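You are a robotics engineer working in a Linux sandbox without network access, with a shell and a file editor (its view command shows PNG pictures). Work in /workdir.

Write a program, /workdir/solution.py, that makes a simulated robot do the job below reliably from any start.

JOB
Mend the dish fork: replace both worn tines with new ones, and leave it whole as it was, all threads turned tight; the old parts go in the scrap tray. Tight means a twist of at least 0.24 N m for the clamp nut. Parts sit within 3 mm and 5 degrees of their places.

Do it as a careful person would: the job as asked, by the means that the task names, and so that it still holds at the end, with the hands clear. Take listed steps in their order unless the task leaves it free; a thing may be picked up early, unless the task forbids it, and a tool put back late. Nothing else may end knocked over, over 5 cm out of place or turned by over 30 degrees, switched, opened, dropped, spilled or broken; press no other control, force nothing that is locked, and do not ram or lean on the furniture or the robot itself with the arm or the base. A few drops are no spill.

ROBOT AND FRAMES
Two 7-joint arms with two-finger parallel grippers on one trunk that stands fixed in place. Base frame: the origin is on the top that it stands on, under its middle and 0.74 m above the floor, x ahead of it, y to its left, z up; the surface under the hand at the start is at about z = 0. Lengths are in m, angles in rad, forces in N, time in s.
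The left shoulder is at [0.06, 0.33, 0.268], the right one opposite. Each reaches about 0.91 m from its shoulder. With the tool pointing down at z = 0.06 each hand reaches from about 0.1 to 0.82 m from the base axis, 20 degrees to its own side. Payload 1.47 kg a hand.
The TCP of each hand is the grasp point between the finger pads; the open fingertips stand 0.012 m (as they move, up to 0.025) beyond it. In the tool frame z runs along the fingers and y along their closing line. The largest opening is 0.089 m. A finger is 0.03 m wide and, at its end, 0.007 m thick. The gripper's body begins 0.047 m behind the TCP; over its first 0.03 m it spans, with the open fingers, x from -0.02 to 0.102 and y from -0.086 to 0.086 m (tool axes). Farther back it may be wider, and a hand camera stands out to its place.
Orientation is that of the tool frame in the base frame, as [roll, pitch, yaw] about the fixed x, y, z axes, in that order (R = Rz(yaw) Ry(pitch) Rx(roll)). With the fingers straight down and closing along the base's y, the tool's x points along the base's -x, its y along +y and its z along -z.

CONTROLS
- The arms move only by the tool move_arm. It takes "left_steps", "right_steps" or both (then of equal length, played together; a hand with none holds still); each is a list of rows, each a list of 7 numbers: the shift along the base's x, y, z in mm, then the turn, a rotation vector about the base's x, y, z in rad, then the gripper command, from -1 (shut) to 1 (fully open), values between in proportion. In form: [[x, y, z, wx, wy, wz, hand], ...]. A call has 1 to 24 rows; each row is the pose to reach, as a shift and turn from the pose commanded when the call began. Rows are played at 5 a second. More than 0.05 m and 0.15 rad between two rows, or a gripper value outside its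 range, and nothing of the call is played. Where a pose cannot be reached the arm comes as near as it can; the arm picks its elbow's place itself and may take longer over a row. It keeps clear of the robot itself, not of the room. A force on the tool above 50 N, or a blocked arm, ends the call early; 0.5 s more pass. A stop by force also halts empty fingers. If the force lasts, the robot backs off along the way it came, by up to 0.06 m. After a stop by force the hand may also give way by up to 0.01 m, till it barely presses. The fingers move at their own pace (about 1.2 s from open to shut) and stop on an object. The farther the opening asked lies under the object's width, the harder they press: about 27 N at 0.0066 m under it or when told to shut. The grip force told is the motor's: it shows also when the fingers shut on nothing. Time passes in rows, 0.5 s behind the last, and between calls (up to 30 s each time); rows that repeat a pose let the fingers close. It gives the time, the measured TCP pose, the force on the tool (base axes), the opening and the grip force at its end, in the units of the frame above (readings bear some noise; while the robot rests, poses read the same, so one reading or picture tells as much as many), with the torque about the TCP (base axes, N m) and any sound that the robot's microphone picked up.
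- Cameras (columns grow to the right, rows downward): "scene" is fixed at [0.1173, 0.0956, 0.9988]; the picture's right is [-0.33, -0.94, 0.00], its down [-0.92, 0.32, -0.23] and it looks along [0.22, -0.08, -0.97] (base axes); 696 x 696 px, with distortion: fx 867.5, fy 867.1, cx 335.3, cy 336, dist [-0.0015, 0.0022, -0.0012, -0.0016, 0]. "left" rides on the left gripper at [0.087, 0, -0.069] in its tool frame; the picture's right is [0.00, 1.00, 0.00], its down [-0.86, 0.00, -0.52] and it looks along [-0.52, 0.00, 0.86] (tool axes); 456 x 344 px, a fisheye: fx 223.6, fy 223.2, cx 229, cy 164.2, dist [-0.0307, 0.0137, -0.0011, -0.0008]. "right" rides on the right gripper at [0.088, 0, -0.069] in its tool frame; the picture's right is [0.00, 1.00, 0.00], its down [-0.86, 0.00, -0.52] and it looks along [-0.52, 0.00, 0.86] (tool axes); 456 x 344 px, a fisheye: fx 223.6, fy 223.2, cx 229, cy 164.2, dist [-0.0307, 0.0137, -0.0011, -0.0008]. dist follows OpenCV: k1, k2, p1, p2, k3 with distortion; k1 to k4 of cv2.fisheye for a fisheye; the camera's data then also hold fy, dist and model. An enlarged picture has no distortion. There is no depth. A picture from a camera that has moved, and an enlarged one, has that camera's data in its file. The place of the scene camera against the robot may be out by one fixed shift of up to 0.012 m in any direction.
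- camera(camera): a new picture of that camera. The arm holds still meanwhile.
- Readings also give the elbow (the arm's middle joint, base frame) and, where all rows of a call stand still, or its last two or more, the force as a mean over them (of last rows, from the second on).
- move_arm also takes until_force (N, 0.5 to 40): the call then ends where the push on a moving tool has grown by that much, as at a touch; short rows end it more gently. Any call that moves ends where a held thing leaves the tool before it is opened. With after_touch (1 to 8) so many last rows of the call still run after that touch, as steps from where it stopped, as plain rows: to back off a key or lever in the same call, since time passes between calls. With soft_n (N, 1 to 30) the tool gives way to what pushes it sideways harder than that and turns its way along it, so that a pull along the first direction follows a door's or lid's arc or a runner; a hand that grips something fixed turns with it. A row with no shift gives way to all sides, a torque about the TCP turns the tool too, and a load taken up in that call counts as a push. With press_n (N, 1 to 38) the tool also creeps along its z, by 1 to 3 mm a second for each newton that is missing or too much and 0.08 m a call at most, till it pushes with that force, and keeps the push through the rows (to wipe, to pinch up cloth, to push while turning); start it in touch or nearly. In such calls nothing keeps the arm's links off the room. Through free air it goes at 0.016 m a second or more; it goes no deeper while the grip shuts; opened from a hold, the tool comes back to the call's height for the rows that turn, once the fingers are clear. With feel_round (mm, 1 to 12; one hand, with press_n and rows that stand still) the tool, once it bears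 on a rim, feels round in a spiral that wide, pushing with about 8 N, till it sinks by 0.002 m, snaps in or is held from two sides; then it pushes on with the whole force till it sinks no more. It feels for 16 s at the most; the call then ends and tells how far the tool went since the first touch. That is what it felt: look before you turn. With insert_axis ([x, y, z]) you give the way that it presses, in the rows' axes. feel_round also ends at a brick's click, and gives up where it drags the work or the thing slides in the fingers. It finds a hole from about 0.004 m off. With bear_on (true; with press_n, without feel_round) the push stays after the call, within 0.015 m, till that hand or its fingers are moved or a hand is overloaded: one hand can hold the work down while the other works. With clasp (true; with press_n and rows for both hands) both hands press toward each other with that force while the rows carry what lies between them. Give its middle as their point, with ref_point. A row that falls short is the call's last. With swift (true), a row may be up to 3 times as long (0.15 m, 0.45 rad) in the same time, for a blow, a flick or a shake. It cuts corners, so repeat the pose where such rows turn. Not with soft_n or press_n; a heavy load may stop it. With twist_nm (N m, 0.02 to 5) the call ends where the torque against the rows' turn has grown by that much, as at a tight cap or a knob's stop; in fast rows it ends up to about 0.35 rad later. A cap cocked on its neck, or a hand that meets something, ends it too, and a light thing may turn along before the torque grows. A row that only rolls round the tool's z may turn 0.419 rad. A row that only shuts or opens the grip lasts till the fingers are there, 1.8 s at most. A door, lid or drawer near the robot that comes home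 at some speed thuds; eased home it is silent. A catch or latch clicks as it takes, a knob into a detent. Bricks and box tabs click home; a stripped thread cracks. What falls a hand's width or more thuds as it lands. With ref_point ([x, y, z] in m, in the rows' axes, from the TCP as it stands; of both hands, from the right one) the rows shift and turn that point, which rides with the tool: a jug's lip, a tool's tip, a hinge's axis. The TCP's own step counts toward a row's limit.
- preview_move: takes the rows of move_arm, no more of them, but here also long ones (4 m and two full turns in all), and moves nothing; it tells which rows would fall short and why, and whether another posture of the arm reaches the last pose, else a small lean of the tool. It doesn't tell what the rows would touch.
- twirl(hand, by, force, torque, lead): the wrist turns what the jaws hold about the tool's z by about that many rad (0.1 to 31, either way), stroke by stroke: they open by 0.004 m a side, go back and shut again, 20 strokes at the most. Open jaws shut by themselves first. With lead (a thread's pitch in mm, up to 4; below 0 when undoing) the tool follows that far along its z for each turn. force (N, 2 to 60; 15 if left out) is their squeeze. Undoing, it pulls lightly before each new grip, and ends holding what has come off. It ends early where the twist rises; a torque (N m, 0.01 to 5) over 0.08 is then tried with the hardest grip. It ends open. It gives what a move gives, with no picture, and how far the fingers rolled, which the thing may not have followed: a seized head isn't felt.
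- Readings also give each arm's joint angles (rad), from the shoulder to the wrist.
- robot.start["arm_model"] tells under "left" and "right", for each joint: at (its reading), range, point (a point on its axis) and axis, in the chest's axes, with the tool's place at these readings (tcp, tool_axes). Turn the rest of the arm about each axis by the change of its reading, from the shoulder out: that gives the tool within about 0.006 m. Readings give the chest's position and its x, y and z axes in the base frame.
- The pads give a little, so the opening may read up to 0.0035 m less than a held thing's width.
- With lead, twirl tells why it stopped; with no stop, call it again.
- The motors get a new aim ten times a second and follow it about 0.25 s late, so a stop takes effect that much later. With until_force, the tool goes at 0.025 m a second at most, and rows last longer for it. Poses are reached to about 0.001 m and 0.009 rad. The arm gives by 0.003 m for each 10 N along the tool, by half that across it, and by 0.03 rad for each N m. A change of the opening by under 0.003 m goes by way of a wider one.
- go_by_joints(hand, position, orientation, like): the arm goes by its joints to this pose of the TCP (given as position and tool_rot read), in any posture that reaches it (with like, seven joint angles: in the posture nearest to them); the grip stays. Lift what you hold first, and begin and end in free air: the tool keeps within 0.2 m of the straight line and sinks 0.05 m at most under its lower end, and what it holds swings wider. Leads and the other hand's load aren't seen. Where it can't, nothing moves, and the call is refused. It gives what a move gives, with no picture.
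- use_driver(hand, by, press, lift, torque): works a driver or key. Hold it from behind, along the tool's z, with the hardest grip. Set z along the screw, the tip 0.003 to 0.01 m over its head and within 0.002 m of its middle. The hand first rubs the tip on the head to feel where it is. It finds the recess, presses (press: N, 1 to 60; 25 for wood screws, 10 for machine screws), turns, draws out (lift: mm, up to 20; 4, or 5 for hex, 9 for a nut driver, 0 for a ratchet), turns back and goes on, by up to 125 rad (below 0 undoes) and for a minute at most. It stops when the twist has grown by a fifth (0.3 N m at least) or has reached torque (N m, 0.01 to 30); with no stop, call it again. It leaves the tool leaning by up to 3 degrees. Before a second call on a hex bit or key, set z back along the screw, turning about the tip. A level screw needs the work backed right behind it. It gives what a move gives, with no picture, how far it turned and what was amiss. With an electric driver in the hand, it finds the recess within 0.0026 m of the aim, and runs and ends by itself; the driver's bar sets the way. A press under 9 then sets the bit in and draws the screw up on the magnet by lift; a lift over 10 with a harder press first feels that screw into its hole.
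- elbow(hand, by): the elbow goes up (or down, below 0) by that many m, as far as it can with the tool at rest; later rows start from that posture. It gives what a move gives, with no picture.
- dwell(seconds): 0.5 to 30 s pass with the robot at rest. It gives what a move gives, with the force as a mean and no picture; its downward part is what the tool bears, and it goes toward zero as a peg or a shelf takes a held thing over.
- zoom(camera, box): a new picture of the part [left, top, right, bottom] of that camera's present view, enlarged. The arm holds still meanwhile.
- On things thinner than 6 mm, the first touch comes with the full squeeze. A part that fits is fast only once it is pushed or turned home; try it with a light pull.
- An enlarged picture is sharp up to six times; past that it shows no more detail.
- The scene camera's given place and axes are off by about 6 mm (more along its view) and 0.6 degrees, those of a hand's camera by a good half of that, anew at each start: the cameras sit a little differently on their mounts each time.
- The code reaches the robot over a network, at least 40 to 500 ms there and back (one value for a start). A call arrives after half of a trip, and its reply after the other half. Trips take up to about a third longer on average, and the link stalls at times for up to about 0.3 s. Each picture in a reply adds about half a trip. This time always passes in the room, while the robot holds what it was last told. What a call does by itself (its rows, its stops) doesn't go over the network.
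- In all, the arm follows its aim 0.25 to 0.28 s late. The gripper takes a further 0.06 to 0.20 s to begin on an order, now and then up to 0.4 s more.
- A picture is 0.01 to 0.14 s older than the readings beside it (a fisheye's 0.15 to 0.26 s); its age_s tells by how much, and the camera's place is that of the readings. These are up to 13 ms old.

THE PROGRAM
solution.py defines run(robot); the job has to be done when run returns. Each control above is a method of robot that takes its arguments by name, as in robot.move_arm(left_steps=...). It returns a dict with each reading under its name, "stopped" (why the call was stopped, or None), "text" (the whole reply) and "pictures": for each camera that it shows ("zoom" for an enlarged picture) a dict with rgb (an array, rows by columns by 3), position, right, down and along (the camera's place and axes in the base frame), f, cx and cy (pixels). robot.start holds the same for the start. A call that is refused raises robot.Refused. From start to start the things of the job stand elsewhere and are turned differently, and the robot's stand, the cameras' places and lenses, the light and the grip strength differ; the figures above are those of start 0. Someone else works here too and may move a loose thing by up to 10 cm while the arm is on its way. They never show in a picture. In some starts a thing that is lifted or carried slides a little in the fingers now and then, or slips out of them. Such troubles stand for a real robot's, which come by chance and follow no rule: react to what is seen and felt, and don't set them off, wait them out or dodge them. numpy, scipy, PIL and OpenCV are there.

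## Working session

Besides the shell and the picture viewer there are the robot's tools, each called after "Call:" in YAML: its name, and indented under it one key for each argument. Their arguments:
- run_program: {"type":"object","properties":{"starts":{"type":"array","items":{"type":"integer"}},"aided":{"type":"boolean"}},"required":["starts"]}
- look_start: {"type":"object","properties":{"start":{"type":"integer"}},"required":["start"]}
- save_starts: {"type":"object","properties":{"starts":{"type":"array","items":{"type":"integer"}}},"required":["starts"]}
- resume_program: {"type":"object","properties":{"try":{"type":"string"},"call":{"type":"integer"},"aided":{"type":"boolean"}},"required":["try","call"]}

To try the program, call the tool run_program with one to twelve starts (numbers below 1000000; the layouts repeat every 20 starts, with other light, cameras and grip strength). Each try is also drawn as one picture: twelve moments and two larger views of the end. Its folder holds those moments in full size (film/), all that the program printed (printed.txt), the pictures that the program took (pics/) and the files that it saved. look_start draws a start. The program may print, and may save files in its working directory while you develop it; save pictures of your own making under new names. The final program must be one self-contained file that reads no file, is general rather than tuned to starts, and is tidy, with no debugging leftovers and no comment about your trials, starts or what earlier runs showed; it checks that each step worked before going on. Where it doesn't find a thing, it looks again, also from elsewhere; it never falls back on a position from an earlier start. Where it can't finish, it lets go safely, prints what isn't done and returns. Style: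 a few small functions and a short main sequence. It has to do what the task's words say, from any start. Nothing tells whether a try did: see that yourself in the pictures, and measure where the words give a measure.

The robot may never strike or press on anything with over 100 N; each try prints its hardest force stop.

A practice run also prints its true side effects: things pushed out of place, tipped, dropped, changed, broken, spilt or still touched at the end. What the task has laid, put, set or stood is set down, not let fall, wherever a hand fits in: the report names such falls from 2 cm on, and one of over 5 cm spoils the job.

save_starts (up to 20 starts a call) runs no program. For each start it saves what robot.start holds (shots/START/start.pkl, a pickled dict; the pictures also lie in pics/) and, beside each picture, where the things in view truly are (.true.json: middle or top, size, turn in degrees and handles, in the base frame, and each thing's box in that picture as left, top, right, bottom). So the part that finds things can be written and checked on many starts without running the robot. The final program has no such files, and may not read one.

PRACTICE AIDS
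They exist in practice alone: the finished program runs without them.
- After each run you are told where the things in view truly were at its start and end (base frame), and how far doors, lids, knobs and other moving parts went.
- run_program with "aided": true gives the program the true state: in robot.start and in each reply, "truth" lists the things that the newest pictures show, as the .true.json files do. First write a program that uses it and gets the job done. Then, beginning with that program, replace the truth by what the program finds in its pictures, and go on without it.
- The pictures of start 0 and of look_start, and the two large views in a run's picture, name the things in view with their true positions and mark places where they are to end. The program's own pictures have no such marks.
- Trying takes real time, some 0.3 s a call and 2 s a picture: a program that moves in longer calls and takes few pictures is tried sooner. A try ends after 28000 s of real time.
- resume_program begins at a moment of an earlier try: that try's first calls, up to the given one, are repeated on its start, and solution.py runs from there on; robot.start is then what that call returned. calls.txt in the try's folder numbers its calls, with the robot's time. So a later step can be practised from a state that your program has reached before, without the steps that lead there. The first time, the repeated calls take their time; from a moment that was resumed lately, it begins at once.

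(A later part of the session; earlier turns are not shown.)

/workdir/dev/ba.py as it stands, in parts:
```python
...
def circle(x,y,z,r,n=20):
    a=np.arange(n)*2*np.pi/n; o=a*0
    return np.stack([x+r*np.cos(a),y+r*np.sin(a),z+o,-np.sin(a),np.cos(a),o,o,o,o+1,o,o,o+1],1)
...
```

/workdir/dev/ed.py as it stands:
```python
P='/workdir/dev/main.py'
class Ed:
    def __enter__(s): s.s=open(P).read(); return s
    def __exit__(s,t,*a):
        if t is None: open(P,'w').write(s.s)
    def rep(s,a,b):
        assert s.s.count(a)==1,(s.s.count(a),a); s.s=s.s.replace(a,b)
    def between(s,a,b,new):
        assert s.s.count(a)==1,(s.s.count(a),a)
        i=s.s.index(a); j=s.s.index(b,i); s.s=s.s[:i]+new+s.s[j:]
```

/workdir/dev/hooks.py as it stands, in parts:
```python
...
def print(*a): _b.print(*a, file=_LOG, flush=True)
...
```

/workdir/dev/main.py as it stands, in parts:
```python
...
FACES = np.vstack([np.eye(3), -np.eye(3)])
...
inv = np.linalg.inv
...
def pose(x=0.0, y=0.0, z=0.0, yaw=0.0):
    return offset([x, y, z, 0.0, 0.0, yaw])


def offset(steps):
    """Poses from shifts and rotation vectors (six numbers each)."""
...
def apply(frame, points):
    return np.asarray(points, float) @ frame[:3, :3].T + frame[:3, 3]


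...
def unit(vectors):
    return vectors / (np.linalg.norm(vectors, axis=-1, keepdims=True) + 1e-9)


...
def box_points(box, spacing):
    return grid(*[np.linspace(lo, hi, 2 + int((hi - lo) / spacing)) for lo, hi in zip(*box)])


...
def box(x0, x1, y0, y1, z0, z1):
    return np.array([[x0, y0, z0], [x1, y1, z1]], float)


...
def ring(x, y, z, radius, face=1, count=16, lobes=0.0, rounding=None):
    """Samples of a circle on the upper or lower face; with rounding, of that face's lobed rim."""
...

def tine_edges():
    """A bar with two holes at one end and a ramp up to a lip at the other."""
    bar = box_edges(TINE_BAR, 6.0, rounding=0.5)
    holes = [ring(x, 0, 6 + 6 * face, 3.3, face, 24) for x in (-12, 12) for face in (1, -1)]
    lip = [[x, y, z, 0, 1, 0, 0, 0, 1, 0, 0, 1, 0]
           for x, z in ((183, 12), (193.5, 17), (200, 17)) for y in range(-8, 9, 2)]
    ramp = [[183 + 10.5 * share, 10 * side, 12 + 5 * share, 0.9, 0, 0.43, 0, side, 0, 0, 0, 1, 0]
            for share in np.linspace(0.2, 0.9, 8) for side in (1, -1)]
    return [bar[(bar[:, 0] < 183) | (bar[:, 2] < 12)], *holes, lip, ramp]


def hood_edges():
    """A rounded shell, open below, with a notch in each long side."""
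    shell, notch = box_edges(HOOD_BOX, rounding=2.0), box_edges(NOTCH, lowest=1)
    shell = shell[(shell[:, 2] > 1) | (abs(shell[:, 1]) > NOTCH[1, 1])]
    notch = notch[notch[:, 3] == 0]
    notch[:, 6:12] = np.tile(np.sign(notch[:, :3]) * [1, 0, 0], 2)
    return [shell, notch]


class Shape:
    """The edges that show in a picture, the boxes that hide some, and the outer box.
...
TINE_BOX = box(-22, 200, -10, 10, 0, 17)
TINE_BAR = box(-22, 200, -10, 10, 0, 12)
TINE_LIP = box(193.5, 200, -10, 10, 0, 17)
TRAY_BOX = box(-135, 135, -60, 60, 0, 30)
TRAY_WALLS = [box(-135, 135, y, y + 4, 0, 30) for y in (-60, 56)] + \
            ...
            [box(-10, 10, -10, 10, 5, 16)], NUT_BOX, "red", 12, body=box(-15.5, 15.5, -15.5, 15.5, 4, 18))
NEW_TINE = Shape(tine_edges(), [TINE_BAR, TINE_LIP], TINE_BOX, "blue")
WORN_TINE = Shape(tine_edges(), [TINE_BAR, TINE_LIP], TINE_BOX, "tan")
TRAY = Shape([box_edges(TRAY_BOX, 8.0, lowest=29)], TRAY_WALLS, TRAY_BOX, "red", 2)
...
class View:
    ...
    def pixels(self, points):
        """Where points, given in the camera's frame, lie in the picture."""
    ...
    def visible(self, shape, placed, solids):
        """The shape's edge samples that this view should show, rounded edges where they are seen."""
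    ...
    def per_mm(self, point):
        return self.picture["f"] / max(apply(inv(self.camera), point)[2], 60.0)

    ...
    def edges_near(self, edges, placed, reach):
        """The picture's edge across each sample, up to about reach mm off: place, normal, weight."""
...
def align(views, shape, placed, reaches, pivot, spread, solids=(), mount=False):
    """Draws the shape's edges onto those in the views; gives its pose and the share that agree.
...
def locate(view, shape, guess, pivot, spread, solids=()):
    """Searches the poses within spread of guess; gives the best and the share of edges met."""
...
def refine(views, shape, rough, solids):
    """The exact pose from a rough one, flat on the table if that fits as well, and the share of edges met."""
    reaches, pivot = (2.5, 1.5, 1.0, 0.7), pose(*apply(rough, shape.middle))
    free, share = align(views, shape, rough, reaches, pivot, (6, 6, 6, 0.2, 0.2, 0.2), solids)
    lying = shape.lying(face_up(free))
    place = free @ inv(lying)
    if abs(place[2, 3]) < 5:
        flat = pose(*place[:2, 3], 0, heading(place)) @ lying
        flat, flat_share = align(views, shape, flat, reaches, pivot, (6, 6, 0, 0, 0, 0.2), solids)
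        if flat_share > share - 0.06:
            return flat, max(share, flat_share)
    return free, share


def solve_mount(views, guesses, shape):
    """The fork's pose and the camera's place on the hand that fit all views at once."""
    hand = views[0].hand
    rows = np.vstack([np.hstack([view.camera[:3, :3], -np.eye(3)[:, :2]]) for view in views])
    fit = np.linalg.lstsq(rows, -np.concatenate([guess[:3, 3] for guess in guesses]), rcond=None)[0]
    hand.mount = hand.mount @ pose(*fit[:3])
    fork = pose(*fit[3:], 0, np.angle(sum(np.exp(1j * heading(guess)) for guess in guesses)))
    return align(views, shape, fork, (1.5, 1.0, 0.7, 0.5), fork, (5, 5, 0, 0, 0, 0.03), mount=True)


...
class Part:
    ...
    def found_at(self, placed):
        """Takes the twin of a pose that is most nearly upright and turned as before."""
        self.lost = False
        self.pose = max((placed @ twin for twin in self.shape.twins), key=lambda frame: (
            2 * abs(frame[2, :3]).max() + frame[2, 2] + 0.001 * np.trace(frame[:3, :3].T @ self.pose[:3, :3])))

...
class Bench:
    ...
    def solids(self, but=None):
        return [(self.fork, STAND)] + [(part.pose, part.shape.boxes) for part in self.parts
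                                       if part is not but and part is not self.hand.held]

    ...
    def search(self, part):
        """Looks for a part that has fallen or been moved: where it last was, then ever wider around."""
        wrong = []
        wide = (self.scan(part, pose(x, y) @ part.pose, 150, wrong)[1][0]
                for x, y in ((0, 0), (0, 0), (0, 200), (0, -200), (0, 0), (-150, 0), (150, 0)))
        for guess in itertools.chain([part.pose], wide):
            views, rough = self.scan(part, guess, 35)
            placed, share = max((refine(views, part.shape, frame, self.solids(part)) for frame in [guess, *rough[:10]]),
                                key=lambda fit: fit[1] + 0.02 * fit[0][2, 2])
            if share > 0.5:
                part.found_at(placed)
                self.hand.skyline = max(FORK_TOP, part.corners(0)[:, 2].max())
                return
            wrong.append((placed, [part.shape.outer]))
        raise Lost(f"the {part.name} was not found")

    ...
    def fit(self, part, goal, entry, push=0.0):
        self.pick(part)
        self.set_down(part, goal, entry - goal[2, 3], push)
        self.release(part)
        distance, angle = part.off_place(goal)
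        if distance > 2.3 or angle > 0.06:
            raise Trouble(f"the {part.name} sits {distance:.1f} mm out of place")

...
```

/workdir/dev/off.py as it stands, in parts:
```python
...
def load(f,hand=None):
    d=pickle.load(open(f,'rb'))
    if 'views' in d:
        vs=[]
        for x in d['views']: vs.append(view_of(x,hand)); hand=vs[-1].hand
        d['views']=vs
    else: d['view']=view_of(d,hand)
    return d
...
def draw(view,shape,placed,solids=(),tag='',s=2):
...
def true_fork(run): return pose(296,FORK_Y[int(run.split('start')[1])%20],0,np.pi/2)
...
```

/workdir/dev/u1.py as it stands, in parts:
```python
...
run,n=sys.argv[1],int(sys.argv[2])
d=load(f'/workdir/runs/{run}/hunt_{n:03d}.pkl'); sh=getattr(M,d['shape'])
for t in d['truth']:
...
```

```bash
cd /workdir/runs/019_start5; sed -n 258,275p log.txt | cut -c1-260; cat printed.txt | head; cd ..; grep -c "left the fingers" 019_*/log.txt | tr '\n' ' ';  grep -c "^DROP" 019_*/log.txt | tr '\n' ' '; for r in 019_start7 019_start16; do grep -B9 -E "^TROUBLE.*new tine has left" $r/log.txt | cut -c1-200 | tail -6; done
```

```text
fit new tine [sim 612 real 1086]
    #188 615s move l [285.6 448.2 138.3] rot -0.007 0.047 0.223 o 33.3 g 0 F [-0.1, 0.2, -0.5] Tz -0.01 q [-0.2, -0.6, -0.3, 2.8, -0.2, 1.0, -0.1] ez 0.53  
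    #189 619s move l [399.5 157.5 138.7] rot 0.004 0.002 -1.519 o 33.3 g 0 F [0.3, 0.1, 0.2] Tz 0.03 q [0.5, -0.2, -0.0, 2.5, -0.0, 0.8, -1.0] ez 0.57  
    #190 620s move l [398.2 157.   86.4] rot 0.002 0.002 -1.519 o 33.3 g 0 F [0.5, 0.2, 0.8] Tz -0.02 q [0.5, -0.0, -0.0, 2.6, -0.0, 0.6, -1.0] ez 0.57  
  fit 46 NEW_TINE (399.3,87.5,0.0 yaw 92.0 up [0. 0. 1.]) share 0.96 d [-3.08  1.23  0.    0.    0.   -0.9 ] cpu 0.5
  fit 47 NEW_TINE (393.4,265.8,0.0 yaw -87.8 up [0. 0. 1.]) share 0.39 d [ 0.07  1.75  0.    0.    0.   -0.74] cpu 0.5
close_on new tine [sim 620 real 1100]
    #192 623s move l [396.9 157.8  86.4] rot 0.002 0.001 -1.536 o 33.3 g 0 F [-0.3, 0.1, -0.6] Tz -0.03 q [0.5, -0.1, -0.0, 2.6, -0.0, 0.6, -1.1] ez 0.57  
    #193 625s move l [397.  157.8  46.7] rot 0.002 0.001 -1.536 o 33.3 g 0 F [0.3, -0.1, -0.7] Tz 0.01 q [0.5, 0.1, -0.0, 2.6, 0.0, 0.5, -1.1] ez 0.56  
    #194 627s move l [397.5 157.3  26.7] rot 0.002 0.001 -1.536 o 33.3 g 0 F [0.9, 0.6, -0.1] Tz 0.03 q [0.5, 0.1, -0.0, 2.6, 0.0, 0.4, -1.1] ez 0.55 {'until_force': 5} 
    #195 629s move l [397.7 157.5  26.9] rot -0.002 0.000 -1.536 o 20.2 g 27 F [-1.2, 0.1, 0.7] Tz 0.02 q [0.5, 0.1, -0.0, 2.6, 0.0, 0.4, -1.1] ez 0.55  
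    #196 632s move l [397.4 157.3  55.1] rot -0.002 -0.002 -1.536 o 20.2 g 28 F [-0.4, 0.0, -0.9] Tz -0.02 q [0.5, 0.0, -0.0, 2.6, 0.0, 0.5, -1.1] ez 0.56  
set_down new tine [sim 632 real 1113]
    #197 634s move l [398.7 154.8 141.9] rot -0.002 -0.002 -1.536 o 20.2 g 27 F [-0.2, -0.2, -0.4] Tz -0.01 q [0.5, -0.2, -0.0, 2.5, -0.0, 0.8, -1.1] ez 0.57  
    #198 636s move l [279.8 168.8 141.7] rot -0.002 -0.002 -1.569 o 0.0 g 22 F [0.2, 0.4, -0.6] Tz -0.01 q [0.6, -0.6, 0.0, 2.8, 0.0, 0.9, -1.0] ez 0.54  ['heard: thud', 'stopped in row 8 (left hand): the held thing left the tool; the commanded pose is now the
TROUBLE 48 the new tine has left the fingers
    #201 639s move l [280.5 169.1 171.3] rot 0.001 -0.002 -1.567 o 0.0 g 21 F [-0.8, -0.4, 0.9] Tz 0.02 q [0.6, -0.6, 0.0, 2.8, 0.0, 1.0, -1.0] ez 0.53 {'until_force': 15} 
fit new tine [sim 639 real 1127]
019_start0/log.txt:1 019_start10/log.txt:2 019_start13/log.txt:3 019_start14/log.txt:1 019_start16/log.txt:4 019_start2/log.txt:3 019_start3/log.txt:2 019_start5/log.txt:2 019_start6/log.txt:2 019_start7/log.txt:4 019_start8/log.txt:4 019_start9/log.txt:2 019_start0/log.txt:1 019_start10/log.txt:2 019_start13/log.txt:2 019_start14/log.txt:1 019_start16/log.txt:3 019_start2/log.txt:3 019_start3/log.txt:2 019_start5/log.txt:1 019_start6/log.txt:2 019_start7/log.txt:3 019_start8/log.txt:4 019_start9/log.txt:2     #212 626s move l [165.1  18.4  25.7] rot -0.002 -0.004 -1.310 o 19.9 g 28 F [-0.2, -0.6, 0.6] Tz -0.01 q [0.8, 0.0, 0.5, 2.8, 0.0, 0.4, -0.1] ez 0.56  
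    #213 628s move l [166.8  18.6  55.5] rot 0.000 -0.004 -1.309 o 19.9 g 27 F [0.2, 0.1, -0.8] Tz 0.05 q [0.8, -0.1, 0.5, 2.7, 0.1, 0.5, -0.2] ez 0.56  
set_down new tine [sim 628 real 1047]
    #214 630s move l [167.1  18.5 140.2] rot -0.002 -0.004 -1.310 o 19.9 g 28 F [-0.2, -0.3, -0.5] Tz 0.02 q [0.8, -0.4, 0.4, 2.7, 0.2, 0.8, -0.2] ez 0.56  
    #215 632s move l [267.6  69.7 139.5] rot 0.001 -0.003 -1.567 o 0.2 g 22 F [-1.1, 0.8, -0.4] Tz 0.01 q [0.7, -0.3, 0.2, 2.7, 0.1, 0.8, -0.7] ez 0.56  ['heard: thud', 'stopped in row 7 (left hand): 
TROUBLE 52 the new tine has left the fingers
    #235 722s move l [376.8 142.4  25.3] rot 0.001 -0.007 -1.457 o 33.3 g 0 F [-0.8, -0.2, 0.3] Tz 0.01 q [0.4, 0.1, 0.1, 2.6, -0.0, 0.4, -0.9] ez 0.55 {'until_force': 5} 
    #236 724s move l [377.  142.3  25.6] rot 0.002 -0.007 -1.457 o 20.1 g 28 F [0.8, 0.0, 0.5] Tz 0.02 q [0.4, 0.1, 0.1, 2.6, -0.0, 0.4, -0.9] ez 0.55  
    #237 726s move l [377.9 142.6  54.7] rot 0.001 -0.007 -1.457 o 20.1 g 28 F [0.0, 0.2, -1.3] Tz 0.01 q [0.4, 0.0, 0.1, 2.6, 0.0, 0.5, -0.9] ez 0.56  
set_down new tine [sim 726 real 1212]
    #238 728s move l [377.  143.4 140.3] rot -0.001 -0.003 -1.459 o 0.0 g 23 F [-0.4, -0.6, 0.1] Tz 0.02 q [0.4, -0.2, 0.1, 2.5, 0.0, 0.8, -1.0] ez 0.56  ['stopped in row 5 (left hand): the held thing
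TROUBLE 53 the new tine has left the fingers
```

```bash
cd /workdir/dev; cat e9.py; grep -m6 -E "preview|short" ../runs/020_start7/log.txt | cut -c1-330; cat > u2.py <<'E'
from off import *
import sys
FLIP=pose(z=6)@offset([0,0,0,np.pi,0,0])@pose(z=-6)
for run in sorted(glob.glob('/workdir/runs/019_*')):
    for l in open(run+'/log.txt'):
        if not l.startswith('FOUND'): continue
        n=int(l.split()[1]); d=load(f'{run}/hunt_{n:03d}.pkl')
        if 'TINE' not in d['shape']: continue
        sh=getattr(M,d['shape']); vs=d['views']
        fits=[refine(vs,sh,f,d['solids']) for f in d['rough'][:6]]
        best=max(fits,key=lambda f:f[1])[0]
        out=[]
        for f in (best,best@FLIP):
            p,s=refine(vs,sh,f,d['solids']); a=n_=la=ln=0
            for v in vs:
                ed=v.visible(sh,p,d['solids']); e,nn,w=v.edges_near(ed,p,0.7); px=v.pixels(apply(inv(v.camera)@p,ed[:,:3]))
                ok=(np.hypot(*(e-px).T)<0.45*v.per_mm(p[:3,3]))&(w>0.1); lip=(ed[:,0]>182.5)&(ed[:,2]>11.9)
                a+=ok.sum(); n_+=len(ok); la+=ok[lip].sum(); ln+=lip.sum()
            out.append(f'up {p[2,2]:+.2f} low {apply(p,box_points(sh.outer,np.inf))[:,2].min():5.1f} s {s:.2f} {a}/{n_} lip {la}/{ln}')
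        print(run[-7:],n,l.split('true')[1].strip(),' | '.join(out),flush=True)
E
OMP_NUM_THREADS=1 python u2.py
```

```text
def run(robot):
    import re
    b = Bench(robot); L, Rr = b.hand, b.spare
    goal = pose(yaw=-0.9 - Rr.bearing(Rr.aim)) @ Rr.aim
    goal[:3, 3] = [*Rr.shoulder + 290 * np.array([np.cos(-0.9), np.sin(-0.9)]), 350]
    Rr.rise(350); Rr.move(goal)
    L.rise(350); L.move(pose(300, 50, 300, -0.9) @ DOWN @ pose(yaw=np.pi))
    print('left', L.tool[:3, 3], heading(L.tool), L.joints)
    first = True
    for bear, rad in ((-1.57, 520), (-2.0, 560)):
        p = [*(Rr.shoulder + rad * np.array([np.cos(bear), np.sin(bear)])) / 1000, 0.35]
        try:
            r = robot.go_by_joints(hand='right', position=p, orientation=[np.pi, 0, bear], like=[bear, 0.3, 0, 1.6, 0, 1.3, 0])
            print('parked', r['right_position'], r['right_joint angles'], r['stopped'])
        except robot.Refused as e: print('refused', e); continue
        for centre, name, angs, far in ((Rr.shoulder, 'arm', (0.5, 0.8, 1.1, 1.4), 330), (np.zeros(2), 'post', (-1.2, -0.6, 0, 0.8), 240)):
            if name == 'post' and bear != -1.57: continue
            for z in (30, 140, 230):
                out = []
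                for a in angs:
                    o = []
                    for rel in (0, np.pi / 2, np.pi, -np.pi / 2):
                        ds = far - 10 * np.arange(22); fr = [pose(*(centre + d * np.array([np.cos(a), np.sin(a)])), z, a + rel + np.pi) @ DOWN for d in ds]
                        rows = [[*difference(f, L.aim).tolist(), 1.0] for f in fr]
                        t = robot.preview_move(left_steps=rows)['text']
                        if first: print(t[:900]); first = False
                        m = re.search(r'row (\d+)[^a-z]*([a-z0-9 \']*)', t[t.find('short') - 200 if t.find('short') > 200 else 0:]) if 'short' in t else None
                        ms = re.findall(r'row (\d+): ([a-z0-9 \']*)', t)
                        o.append(f"{ds[int(ms[0][0]) - 1]}{'a' if 'other' in ms[0][1] else 'b' if 'body' in ms[0][1] else '?'}" if ms else '-')
                    out.append(' '.join(o))
                print(name, z, ' | '.join(out))
    import cv2; cv2.imwrite('scene.jpg', robot.camera(camera='scene')['pictures']['scene']['rgb'][:, :, ::-1])
start13 44 0 e7 up -1.00 low  -7.0 s 0.74 507/661 lip 1/24 | up +1.00 low  -1.9 s 0.71 590/788 lip 78/172
start13 48 0 e1 up -1.00 low  -6.0 s 0.72 526/705 lip 7/32 | up +1.00 low   0.0 s 0.69 599/827 lip 94/172
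start13 58 0 e6 up -1.00 low  -7.3 s 0.72 496/670 lip 13/32 | up +1.00 low   0.0 s 0.64 502/779 lip 70/166
start14 42 0 e6 up -1.00 low  -7.2 s 0.76 541/701 lip 12/32 | up +1.00 low   0.0 s 0.71 529/817 lip 64/172
start16 43 0 e6 up -1.00 low  -3.0 s 0.77 536/706 lip 9/32 | up +1.00 low   3.4 s 0.72 605/822 lip 102/172
start16 54 0 e7 up -1.00 low  -7.6 s 0.78 555/708 lip 1/32 | up +1.00 low   0.0 s 0.70 568/827 lip 83/172
_start2 33 90 e1 up -0.01 low   4.0 s 0.63 391/601 lip 46/102 | up +0.01 low   4.2 s 0.69 353/550 lip 8/52
_start5 49 179 e1 up -1.00 low  -4.9 s 0.84 411/471 lip 2/8 | up +1.00 low   0.1 s 0.77 374/499 lip 5/43
_start6 35 163 e1 up -0.96 low  -4.5 s 0.78 515/672 lip 12/25 | up +0.96 low   0.4 s 0.66 519/794 lip 45/172
_start6 52 17 e6 up -0.96 low  -4.7 s 0.81 537/661 lip 0/3 | up +0.96 low  -0.0 s 0.71 576/813 lip 87/172
_start7 42 90 e6 up +0.00 low  45.4 s 0.55 420/737 lip 7/67 | up +0.00 low  45.5 s 0.52 416/798 lip 30/137
_start7 53 1 e6 up -1.00 low  -7.6 s 0.79 559/706 lip 9/32 | up +1.00 low  -2.0 s 0.68 534/825 lip 51/172
_start8 36 90 e0 up +0.01 low   0.3 s 0.59 436/746 lip 37/102 | up -0.01 low   2.0 s 0.50 368/746 lip 8/102
_start8 40 90 e1 up +0.06 low   3.9 s 0.57 438/758 lip 35/96 | up -0.06 low   4.1 s 0.55 405/738 lip 15/76
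_start8 44 0 e7 up -1.00 low  -8.0 s 0.71 461/684 lip 2/32 | up +1.00 low   0.0 s 0.62 465/797 lip 80/172
_start9 28 0 e6 up -1.00 low  -6.6 s 0.77 526/688 lip 10/29 | up +1.00 low   0.0 s 0.70 539/786 lip 66/149
_start9 52 5 e6 up -1.00 low  -7.3 s 0.83 555/690 lip 4/24 | up +1.00 low  -0.5 s 0.72 586/812 lip 82/170grep: ../runs/020_start7/log.txt: No such file or directory
```

```bash
cd /workdir/dev; cat > u3.py <<'E'
from off import *
import sys
rows=[]
for run,n in (('019_start8',36),('019_start2',33),('019_start14',42),('019_start5',49)):
    d=load(f'/workdir/runs/{run}/hunt_{n:03d}.pkl'); sh=getattr(M,d['shape']); vs=d['views']
    fits=[refine(vs,sh,f,d['solids']) for f in d['rough'][:6]]
    if n==42: fits=[f for f in fits if f[0][2,2]>0]
    p=max(fits,key=lambda f:f[1])[0]; row=[]
    for v in vs:
        c=v.pixels(apply(inv(v.camera)@p,[188,0,8])); s=6; r=24
        A=np.array([[s,0,s*(r-c[0])],[0,s,s*(r-c[1])]])
        im=cv2.warpAffine(v.picture['rgb'][:,:,::-1],A,(2*r*s,2*r*s),flags=cv2.INTER_CUBIC); im=cv2.convertScaleAbs(im,alpha=1.6)
        ed=v.visible(sh,p,d['solids'])
        for q in v.pixels(apply(inv(v.camera)@p,ed[:,:3])): cv2.circle(im,tuple(np.round(A@[*q,1]).astype(int).tolist()),1,(0,255,255),-1)
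        row.append(im)
    while len(row)<4: row.append(0*im)
    rows.append(np.hstack(row))
cv2.imwrite('/workdir/tmp/u.png',np.vstack(rows))
E
OMP_NUM_THREADS=1 python u3.py; head -c 1200 ../runs/020_start7/printed.txt
```

```text
left [299.2  49.1 299.5] -0.8989999999999999 [0.44, -0.403, 0.356, 2.204, 0.141, 1.319, -0.166]
parked [0.0598, -0.8502, 0.3497] [-1.548, 0.152, -0.026, 1.508, 0.003, 1.484, -0.007] None
left hand would fall short: row 19, 20, 21, 22 (row 19: the arm would meet the other arm; short by 0.005 m and 0.0 rad; no clear posture reaches the last pose from here; it does with the tool turned by [-0.244, 0.07, 0.0] rad about the base axes)
arm 30 150a 160b 170b 160b | 120a 150b 170b 150b | - 150b 160b 150b | 320b 330b 320b 140b
arm 140 170a 160a 200a 160a | 140a 140a 170a 140a | 120a 150a 160a 150a | 120a 150a 160a 150a
arm 230 160a 190a 210a 190a | 140a 160a 170a 160a | - 150a 160a 140a | - 140a 150a 140a
post 30 240b 240b 240b 240b | 60b 110b 120b 110b | 60b 110b 120b 110b | 70b 110b 120b 110b
post 140 240a 240a 240a 240a | 40b 70b 90b 70b | 30b 70b 90b 70b | 40b 70b 90b 70b
post 230 240a 240a 60b 240a | - 40b 60b 40b | - 50b 60b 50b | - 40b - 40b
parked [-0.1745, -0.8387, 0.35] [-1.951, 0.312, -0.065, 1.292, 0.019, 1.541, -0.014] None
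arm 30 120a 160b 170b 160b | - 150b 170b 150b | - 150b 160b 150b | 320b 330b 320b 140b
arm 140 140a 150a 160a 140a | 120a 150a 160a 150a | 120a 150a 160a 15
```

View /workdir/tmp/u.png

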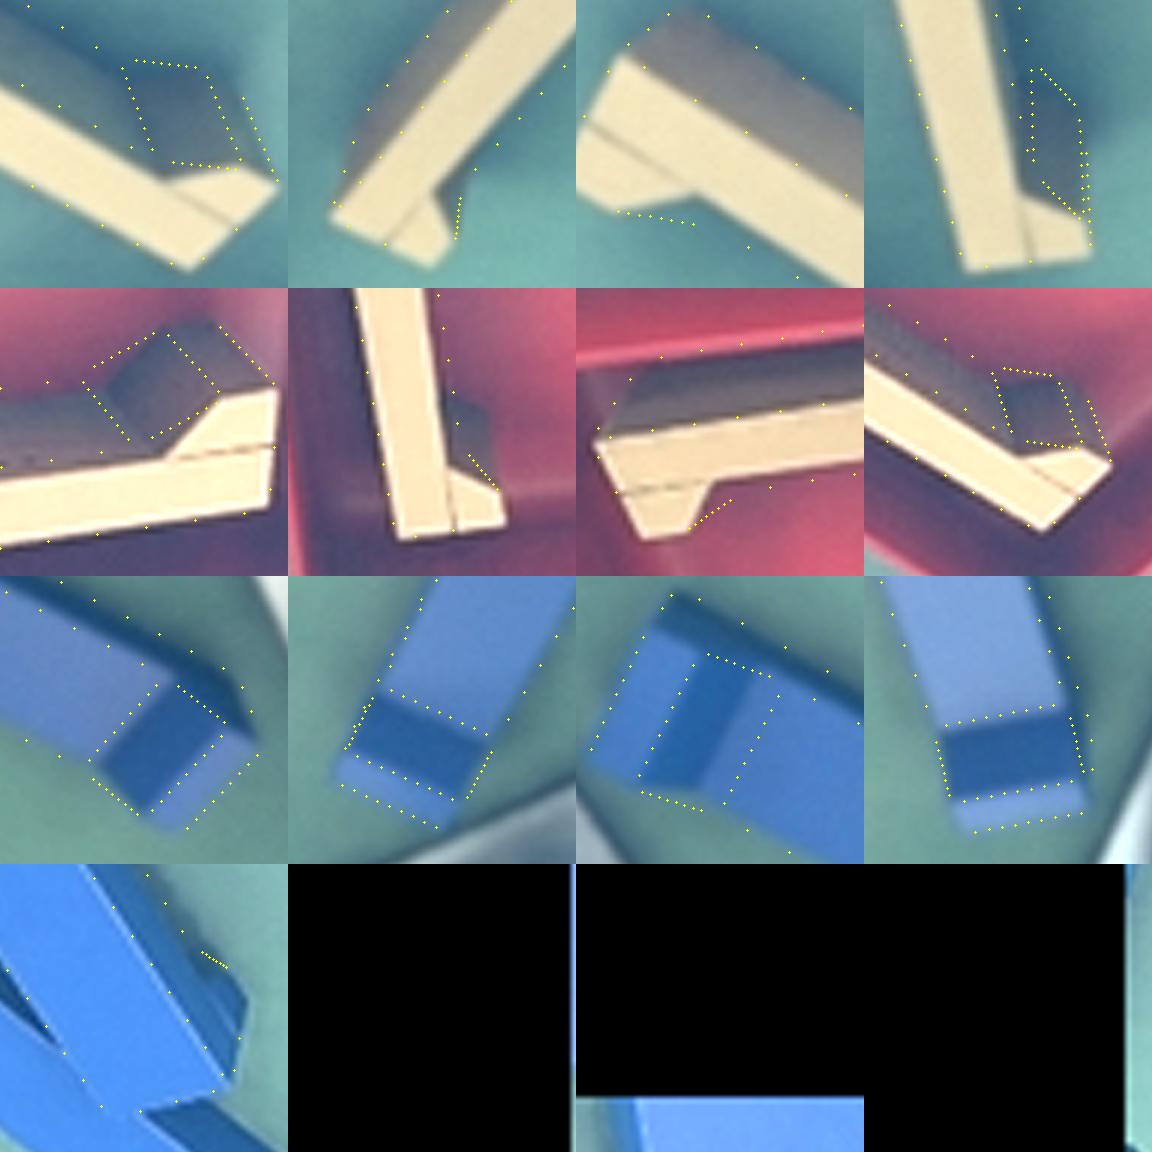

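```bash
cd /workdir/dev; cat > u4.py <<'E'
from off import *
import sys
def seg(a,b,n1,n2,sp):
    a,b=np.array(a,float),np.array(b,float); L=np.linalg.norm(b-a); t=(b-a)/L
    return [[*(a+t*s),*t,*n1,*n2,0] for s in np.linspace(0.15*min(L,20),L-0.15*min(L,20),sp)]
def edges(p):
    t,w,a,b,top,end,z0,start=p; za=12+(t-12)*(a-22)/178; R=[]
    for s in (1,-1):
        Y=(0,s,0)
        R+=seg((start,10*s,0),(22,10*s,0),Y,(0,0,-1),8)+seg((start,10*s,12),(22,10*s,12),Y,(0,0,1),8)
        R+=seg((22,10*s,0),(end,w*s,z0),Y,(0,0,-1),30)+seg((22,10*s,12),(a,w*s,za),Y,(0,0,1),28)
        R+=seg((a,w*s,za),(b,w*s,top),Y,(-.6,0,.8),6)+seg((b,w*s,top),(end,w*s,top),Y,(0,0,1),3)+seg((end,w*s,z0),(end,w*s,top),Y,(1,0,0),5)+seg((start,10*s,0),(start,10*s,12),Y,(-1,0,0),4)
    R+=seg((a,-w,za),(a,w,za),(0,0,1),(0,0,1),8)+seg((b,-w,top),(b,w,top),(0,0,1),(-.6,0,.8),8)+seg((end,-w,top),(end,w,top),(0,0,1),(1,0,0),8)+seg((end,-w,z0),(end,w,z0),(0,0,-1),(1,0,0),8)
    R+=seg((start,-10,12),(start,10,12),(0,0,1),(-1,0,0),6)+seg((start,-10,0),(start,10,0),(0,0,-1),(-1,0,0),6)
    return np.vstack([R]+[ring(x,0,6+6*f,3.3,f,24) for x in (-12,12) for f in (1,-1)])
def shape(p): return Shape([edges(p)],[box(-21,22,-9.5,9.5,.3,11.7),box(22,199,-8.5,8.5,.5,p[0]-.5),box(p[3],199,-8.5,8.5,.5,16.5)],TINE_BOX,'blue')
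cases=[]
for run,n,up in (('8',36,0),('8',40,0),('2',33,0),('14',42,1),('13',58,1),('13',44,1),('16',54,1),('9',28,1),('6',52,1),('6',35,-1),('8',44,1)):
    d=load(f'/workdir/runs/019_start{run}/hunt_{n:03d}.pkl'); sh=getattr(M,d['shape'])
    fits=[refine(d['views'],sh,f,d['solids']) for f in d['rough'][:6]]; fits=[f for f in fits if abs(f[0][2,2]-up)<.3]
    if fits: cases.append([d,max(fits,key=lambda f:f[1])[0]])
p=np.array([9,10,184,194,17,200,0,-22.])
for it,reach in enumerate((1.5,1.5,1,1,.7,.7)):
    sh=shape(p); E=sh.edges; sh.edges=np.c_[E[:,:12],np.zeros(len(E))]; prs=[]; ss=[]
    for c in cases:
        d=c[0]; c[1],s=align(d['views'],sh,c[1],(reach,reach),pose(*apply(c[1],sh.middle)),(6,6,6,.2,.2,.2),d['solids']); ss.append(s)
        for v in d['views']:
            ed=v.visible(sh,c[1],d['solids'])
            if len(ed)<20: continue
            idx=[np.abs(E[:,:9]-e[:9]).sum(1).argmin() for e in ed]; prs.append((v,c[1],idx,*v.edges_near(ed,c[1],reach)))
    def res(q):
        E=edges(q); return np.concatenate([((v.pixels(apply(inv(v.camera)@P,E[i,:3]))-f)*n).sum(1)/v.per_mm(P[:3,3])*w for v,P,i,f,n,w in prs])
    p=least_squares(res,p,loss='cauchy',f_scale=reach/3).x; print(p,np.round(ss,2),flush=True)
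print([round(c[1][2,3],1) for c in cases],[c[1][2,:3].round(3).tolist() for c in cases[3:8]])
E
OMP_NUM_THREADS=1 python u4.py
```

```text
[  8.92   9.77 186.5  193.42  16.91 200.03   0.22 -21.88] [0.68 0.73 0.83 0.7  0.62 0.69 0.79 0.73 0.79 0.82 0.76]
[  8.93   9.74 186.44 193.35  16.89 200.01   0.23 -21.83] [0.71 0.73 0.87 0.82 0.74 0.76 0.85 0.74 0.92 0.81 0.88]
[  8.95   9.75 186.4  193.33  16.89 200.01   0.21 -21.83] [0.77 0.77 0.89 0.85 0.77 0.76 0.89 0.8  0.95 0.81 0.83]
[  8.96   9.75 186.4  193.32  16.88 200.01   0.21 -21.82] [0.77 0.75 0.89 0.83 0.79 0.75 0.89 0.79 0.95 0.81 0.84]
[  8.95   9.75 186.4  193.32  16.9  200.01   0.2  -21.82] [0.74 0.74 0.89 0.83 0.78 0.75 0.86 0.79 0.94 0.78 0.82]
[  8.95   9.75 186.4  193.32  16.9  200.     0.2  -21.83] [0.74 0.74 0.89 0.84 0.78 0.73 0.86 0.8  0.94 0.81 0.82]
[np.float64(20.8), np.float64(14.3), np.float64(14.1), np.float64(0.3), np.float64(0.2), np.float64(-0.1), np.float64(-0.1), np.float64(0.6), np.float64(6.5), np.float64(17.2), np.float64(-0.0)] [[-0.002, 0.008, 1.0], [0.001, -0.001, 1.0], [0.0, 0.003, 1.0], [0.001, -0.014, 1.0], [0.001, -0.001, 1.0]]
```

```bash
cd /workdir/dev; cp main.py main_v4.py; python - <<'E'
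from ed import *
with Ed() as e:
    e.between('def tine_edges():','def hood_edges','''def tine_edges():
    """A bar with two holes at one end, which tapers toward a raised lip at the other."""
    profile = np.array([[x, 0, z] for x, z in ((-21.85, 0.15), (199.9, 0.15), (199.9, 16.9), (193.3, 16.9),
                                               (186.4, 9.15), (22, 11.85), (-21.85, 11.85))])
    sides, across, rows = np.roll(profile, -1, 0) - profile, FACES[1], []
    normals = np.cross(across, unit(sides))
    for corner, side, normal, before in zip(profile, sides, normals, np.roll(normals, 1, 0)):
        for share in np.linspace(0, 1, 5 + int(np.linalg.norm(side) / 7))[1:-1]:
            rows += [[*corner + share * side + 9.85 * out, *unit(side), *normal, *out, 0] for out in (across, -across)]
        if normal @ before < 0.9:
            rows += [[*corner + y * across, *across, *normal, *before, 0] for y in range(-8, 9, 2)]
    return [rows] + [ring(x, 0, 6 + 6 * face, 3.3, face, 24) for x in (-12, 12) for face in (1, -1)]


''')
    e.rep('TINE_LIP = box(193.5, 200, -10, 10, 0, 17)\n','TINE_BOXES = [box(-22, 22, -10, 10, 0, 12), box(22, 200, -10, 10, 0, 9), box(193.5, 200, -10, 10, 0, 17)]\n')
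    e.rep('NEW_TINE = Shape(tine_edges(), [TINE_BAR, TINE_LIP], TINE_BOX, "blue")','NEW_TINE = Shape(tine_edges(), TINE_BOXES, TINE_BOX, "blue", body=TINE_BAR)')
    e.rep('WORN_TINE = Shape(tine_edges(), [TINE_BAR, TINE_LIP], TINE_BOX, "tan")','WORN_TINE = Shape(tine_edges(), TINE_BOXES, TINE_BOX, "tan", body=TINE_BAR)')
E
python -c "
from off import *
print(len(NEW_TINE.edges)); print(NEW_TINE.edges[[0,1,75,76,90]])"; sed -i 's/lip=(ed\[:,0\]>182.5)&(ed\[:,2\]>11.9)/lip=(ed[:,0]>186)\&(ed[:,2]>9)/' u2.py; OMP_NUM_THREADS=1 python u2.py
```

```text
320
[[-15.51   9.85   0.15   1.     0.     0.     0.     0.    -1.     0.     1.     0.     0.  ]
 [-15.51  -9.85   0.15   1.     0.     0.     0.     0.    -1.    -0.    -1.    -0.     0.  ]
 [-21.85   6.     0.15   0.     1.     0.     0.     0.    -1.    -1.     0.     0.     0.  ]
 [-21.85   8.     0.15   0.     1.     0.     0.     0.    -1.    -1.     0.     0.     0.  ]
 [199.9   -2.     0.15   0.     1.     0.     1.     0.     0.     0.     0.    -1.     0.  ]]
start13 44 0 e7 up -1.00 low  -7.3 s 0.81 604/735 lip 30/51 | up +1.00 low   0.0 s 0.77 681/847 lip 152/176
start13 48 0 e1 up +1.00 low   0.0 s 0.78 730/885 lip 154/176 | up -1.00 low  -6.8 s 0.75 626/781 lip 22/58
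start13 58 0 e6 up +1.00 low   0.0 s 0.78 629/810 lip 127/164 | up -1.00 low  -7.1 s 0.80 567/719 lip 16/48
start14 42 0 e6 up +1.00 low   0.0 s 0.87 702/857 lip 145/172 | up -1.00 low  -7.5 s 0.82 625/753 lip 16/36
start16 43 0 e6 up +1.00 low   4.0 s 0.84 742/870 lip 158/172 | up -1.00 low  -3.0 s 0.81 602/766 lip 10/36
start16 54 0 e7 up +1.00 low   0.0 s 0.87 769/884 lip 155/174 | up -1.00 low  -8.1 s 0.84 649/780 lip 18/47
_start2 33 90 e1 up -0.00 low   4.2 s 0.87 655/754 lip 110/132 | up +0.00 low   4.3 s 0.76 537/716 lip 12/81
_start5 49 179 e1 up -1.00 low  -4.7 s 0.87 447/499 lip 11/11 | up +1.00 low   0.0 s 0.81 430/529 lip 7/43
_start6 35 163 e1 up -0.96 low  -4.7 s 0.83 589/724 lip 29/35 | up +0.96 low  -0.1 s 0.69 567/828 lip 30/172
_start6 52 17 e6 up +0.96 low  -0.1 s 0.94 808/854 lip 156/174 | up -0.96 low  -4.7 s 0.85 638/747 lip 7/44
_start7 42 90 e6 up +0.00 low  45.1 s 0.82 708/863 lip 117/145 | up -0.01 low  45.0 s 0.68 558/825 lip 7/100
_start7 53 1 e6 up +1.00 low  -0.0 s 0.83 702/866 lip 152/174 | up -1.00 low  -7.8 s 0.80 621/778 lip 24/47
_start8 36 90 e0 up +0.00 low   0.4 s 0.72 577/807 lip 75/113 | up -0.00 low   0.2 s 0.60 491/820 lip 6/123
_start8 40 90 e1 up +0.03 low   4.3 s 0.72 586/827 lip 68/113 | up -0.03 low   4.1 s 0.64 520/827 lip 23/113
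_start8 44 0 e7 up +1.00 low   0.0 s 0.82 687/832 lip 155/174 | up -1.00 low  -7.4 s 0.77 540/742 lip 5/48
_start9 28 0 e6 up +1.00 low   0.0 s 0.80 612/837 lip 81/145 | up -1.00 low  -6.9 s 0.79 590/744 lip 7/27
_start9 52 5 e6 up +1.00 low   0.4 s 0.89 770/870 lip 158/172 | up -1.00 low  -7.5 s 0.81 614/761 lip 11/29
```

```bash
cd /workdir/dev; python - <<'E'
from ed import *
with Ed() as e:
    e.rep('''            return flat, max(share, flat_share)
    return free, share
''','''            return flat, max(share, flat_share)
    return free, share * (apply(free, shape.edges[:, :3])[:, 2].min() > -3.5)


def best_fit(views, shape, roughs, solids):
    """Refines rough poses, and the best one turned over too; gives that which explains the most edges."""
    def merit(fit):
        return (fit[1] - 0.3) * sum(len(view.visible(shape, fit[0], solids)) for view in views) ** 0.7

    best = max((refine(views, shape, rough, solids) for rough in roughs), key=merit)
    over = pose(*shape.body.mean(0)) @ offset([0, 0, 0, np.pi, 0, 0]) @ pose(*-shape.body.mean(0))
    return max(best, refine(views, shape, best[0] @ over, solids), key=merit)
''')
    e.between('            placed, share = max((refine(views, part.shape, frame','                part.found_at(placed)','''            placed, share = best_fit(views, part.shape, [guess, *rough[:10]], self.solids(part))
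            if share > 0.6:
''')
E
cat > u5.py <<'E'
from off import *
import sys
NAME = {'HOOD': 'fork hood', 'NUT': 'clamp nut', 'PLATE': 'clamp plate', 'NEW_TINE': 'new tine', 'WORN_TINE': 'worn tine'}
fs=[f for r in sys.argv[2:] for f in sorted(glob.glob(f'/workdir/runs/{r}*/hunt_*.pkl'))][int(sys.argv[1])::2]
for f in fs:
    d=load(f)
    if d.get('margin',99)>60 or not d.get('truth'): continue
    sh=getattr(M,d['shape']); p,s=best_fit(d['views'],sh,[d['last'],*d['rough'][:10]],d['solids']); mid=apply(p,sh.middle)
    t=min((t for t in d['truth'] if t['name']==NAME[d['shape']]),key=lambda t:np.linalg.norm(1000*np.array(t['centre'])-mid))
    print(f[-20:-13].strip('t_ar'),f[-7:-4],d['shape'][:4],len(d['views']),f"s{s:.2f} {np.degrees(np.arccos(np.clip(p[2,2],-1,1))):.0f}/{t['tilt']} e{np.linalg.norm(1000*np.array(t['centre'])-mid):.0f}",end=' | ',flush=True)
E
(OMP_NUM_THREADS=1 python u5.py 0 019 > ../tmp/a.txt 2>&1 & OMP_NUM_THREADS=1 python u5.py 1 019 > ../tmp/b.txt 2>&1; wait); cat ../tmp/a.txt ../tmp/b.txt
```

```text
start0 019 NUT 4 s0.76 180/180 e0 | start10 020 HOOD 4 s0.80 179/180 e1 | start13 048 NEW_ 4 s0.81 1/0 e0 | start14 042 NEW_ 4 s0.87 0/0 e1 | start16 035 PLAT 4 s0.90 0/0 e1 | start16 054 NEW_ 4 s0.88 0/0 e1 | start2 031 WORN 4 s0.48 134/90 e8 | start2 033 WORN 4 s0.86 90/90 e0 | start5 023 PLAT 4 s0.58 80/0 e140 | start5 049 NEW_ 4 s0.88 178/179 e1 | start6 052 NEW_ 4 s0.94 17/17 e0 | start7 027 PLAT 4 s0.91 180/0 e1 | start7 053 NEW_ 4 s0.84 1/1 e0 | start8 036 WORN 4 s0.72 90/90 e1 | start8 044 NEW_ 4 s0.86 0/0 e1 | start9 052 NEW_ 4 s0.89 5/5 e0 | start10 015 HOOD 4 s0.78 0/0 e1 | start13 044 NEW_ 4 s0.77 0/0 e1 | start13 058 NEW_ 4 s0.80 0/0 e1 | start16 015 HOOD 4 s0.83 90/90 e1 | start16 043 WORN 4 s0.86 0/0 e0 | start2 019 NUT 4 s0.85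 0/0 e0 | start3 015 HOOD 4 s0.87 0/0 e1 | start5 025 PLAT 4 s0.29 118/0 e152 | start5 027 PLAT 4 s0.96 0/0 e0 | start6 035 WORN 4 s0.83 163/163 e0 | start7 024 PLAT 4 s0.95 180/0 e1 | start7 042 WORN 4 s0.82 90/90 e1 | start8 017 NUT 4 s0.88 0/0 e1 | start8 040 WORN 4 s0.72 88/90 e1 | start9 028 WORN 4 s0.80 0/0 e0 | 
```

```bash
cd /workdir/dev; sed -i 's/            if share > 0.6:/            if share > 0.63:/' main.py; cat > u6.py <<'E'
from off import *
import sys
for run in sys.argv[1:]:
  fork=true_fork(run)
  for f in sorted(glob.glob(f'/workdir/runs/{run}/fit_*.pkl')):
    d=pickle.load(open(f,'rb'))
    if 'TINE' not in d['shape'] or d['share']<0.5: continue
    d=load(f); sh=getattr(M,d['shape']); p,s=locate(d['view'],sh,d['guess'],d['pivot'],d['spread'],d['solids'])
    df=(inv(d['placed'])@p); v=Rotation.from_matrix(df[:3,:3]).as_rotvec()*57.3; q=inv(fork)@p; q0=inv(fork)@d['placed']
    print(run[-2:],f[-7:-4],d['shape'][0],'H' if d['held'] else '-',f"{d['share']:.2f}>{s:.2f}",df[:3,3].round(1),v.round(1),(q0[:2,3].round(1),q[:2,3].round(1)) if abs(p[2,3]-45)<1 else '')
E
(OMP_NUM_THREADS=1 python u6.py 017_start4 > ../tmp/a.txt 2>&1 & OMP_NUM_THREADS=1 python u6.py 017_start6 > ../tmp/b.txt 2>&1; wait); cat ../tmp/a.txt ../tmp/b.txt | sed 's/array//g; s/  */ /g'
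```

```text
t4 025 W - 0.97>0.98 [-0.1 0.1 -0. ] [0. 0. 0.] (([ 0.4, -25.8]), ([ 0.3, -25.8]))
t4 026 W - 0.61>0.47 [-11.8 0. 0. ] [ 0. 0. -0.1] (([174.1, -25.9]), ([185.9, -25.9]))
t4 030 W H 0.99>0.99 [-0.1 0. 0.6] [-0. -0. -0.] 
t4 031 W H 0.99>0.98 [ 0.1 -0. 0.3] [-0. -1. 0.] 
t4 032 W - 1.00>1.00 [-0. -0. 0.] [-0. 0. 0.] 
t4 033 W - 0.64>0.54 [-4.8 -0. 0. ] [ 0. -0. -0.] 
t4 034 W - 0.95>0.94 [-0.1 -0.1 0. ] [0. 0. 0.] (([ 0.4, 26.2]), ([ 0.3, 26.1]))
t4 035 W - 0.52>0.42 [ 1.4 0. -0. ] [ 0. 0. -0.] (([179.2, 26.4]), ([177.8, 26.4]))
t4 037 W H 0.98>0.99 [-0.1 0. 0.5] [ 0. 0. -0.] 
t4 038 W H 0.98>0.99 [0.1 0. 0.4] [ 0. -0.9 0. ] 
t4 039 W - 1.00>1.00 [-0.1 0. 0. ] [-0. -0. -0.] 
t4 040 W - 0.63>0.54 [-4.8 -0. 0. ] [-0. -0. -0.] 
t4 041 N - 0.87>0.96 [0.1 0. 0. ] [ 0. 0. -0.] 
t4 043 N H 0.93>0.98 [-0.3 0. 1.1] [ 0. -0. 0.] 
t4 044 N H 0.96>0.96 [ 0. -0. 0.4] [ 0. -1. 0.] 
t4 046 N H 0.96>0.98 [-0.2 0. 0.7] [-0. 0. -0.] 
t4 047 N H 0.98>0.98 [0.1 0. 0.4] [-0. -1.1 0. ] 
t4 049 N H 0.94>0.97 [-0.4 0. 1.2] [ 0. -0. 0.] 
t4 050 N H 0.97>0.95 [ 0. -0.1 0.3] [ 0.1 -1.1 0.1] 
t4 051 N - 0.90>0.91 [-1. -0.1 -0. ] [ 0. -0. 0.] (([ 0.2, 25.7]), ([-0.9, 25.6]))
t4 052 N - 0.59>0.51 [-5.1 0. 0. ] [-0. 0. -0.1] (([173.3, 25.9]), ([178.5, 25.8]))
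t4 053 N - 0.72>0.96 [ 0.1 -0. -0. ] [ 0. 0. -0.2] 
t4 055 N H 0.95>0.95 [-0.1 0. 1.2] [ 0. 0. -0.] 
t4 056 N H 0.92>0.95 [0.1 0.1 0.4] [ 0.1 -1. -0. ] 
t4 057 N - 0.90>0.92 [ 0.7 -0. 0. ] [-0. 0. -0.] (([ -0.2, -25.7]), ([ 0.5, -25.7]))
t4 058 N - 0.57>0.52 [-4.6 0. 0. ] [-0. 0. -0.] (([174.3, -25.8]), ([178.8, -25.8]))
t6 025 W - 0.98>0.91 [0.1 0.1 0. ] [ 0. 0. -0.] (([ 0.1, -26. ]), ([ 0.2, -25.9]))
t6 026 W - 0.59>0.47 [-0. -0.1 0. ] [0. 0. 0.] (([176.4, -26. ]), ([176.5, -25.9]))
t6 028 W H 1.00>1.00 [-0.1 -0. 0.5] [ 0. -0. 0.] 
t6 029 W H 1.00>1.00 [ 0.2 -0. 0.1] [ 0. -1. -0.] 
t6 030 W - 1.00>1.00 [-0. -0. 0.] [-0. -0. 0.] 
t6 031 W - 0.64>0.52 [-0.7 -0. 0. ] [ 0. 0. -0.] 
t6 032 W - 0.98>0.96 [-0.1 0.1 0. ] [0. 0. 0.] (([-0.1, 26.1]), ([-0.1, 26.2]))
t6 033 W - 0.54>0.41 [-4.4 -0.1 0. ] [0. 0. 0.] (([173.5, 26.2]), ([177.9, 26.3]))
t6 035 W H 1.00>1.00 [-0.1 -0. 0.5] [ 0. -0. 0.] 
t6 036 W H 1.00>1.00 [0.1 0. 0.1] [ 0. -1. -0.] 
t6 037 W - 1.00>1.00 [-0. 0. 0.] [ 0. -0. 0.] 
t6 038 W - 0.63>0.50 [-3.8 0. 0. ] [ 0. -0. 0.] 
t6 039 N - 0.85>0.95 [0.1 0.1 0. ] [0. 0. 0.1] 
t6 041 N H 0.93>0.97 [-0.1 -0.1 0.5] [ 0. -0. -0.] 
t6 042 N H 0.97>0.97 [-0. -0. 0.3] [ 0.1 -1. 0. ] 
t6 043 N - 0.93>0.88 [-0.2 0.2 0. ] [ 0. -0. -0.1] (([-0.1, 25.6]), ([-0.3, 25.8]))
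t6 044 N - 0.52>0.43 [-1.4 -0. 0. ] [ 0. -0. -0.] (([176.4, 25.7]), ([177.8, 25.8]))
t6 046 N - 0.69>0.61 [-0.2 0. 0. ] [0. 0. 0.1] 
t6 047 N H 0.98>0.98 [-0.2 0. 0.6] [-0. -0. -0.1] 
t6 048 N H 0.97>0.97 [0.1 0.1 0.1] [-0. -1.2 -0. ] 
t6 049 N - 0.84>0.90 [ 0.5 -0. 0. ] [ 0. 0. -0.] (([ 0.6, -25.4]), ([ 1.2, -25.5]))
t6 050 N - 0.54>0.40 [-3.8 0. 0. ] [ 0. 0. -0.] (([174.8, -24.7]), ([178.6, -24.7]))
```

```bash
cd /workdir/dev; cat > u7.py <<'E'
from off import *
import sys
ims=[]
for a in sys.argv[1:]:
    run,n=a.split(':'); d=load(f'/workdir/runs/{run}/fit_{int(n):03d}.pkl'); sh=getattr(M,d['shape']); p,s=locate(d['view'],sh,d['guess'],d['pivot'],d['spread'],d['solids'])
    ims.append(draw(d['view'],sh,p,d['solids'],f'{a} {s:.2f}',1.4))
cv2.imwrite('/workdir/tmp/u.png',np.hstack(ims))
E
OMP_NUM_THREADS=1 python u7.py 017_start6:46 017_start4:51
```

```text
(no output)
```

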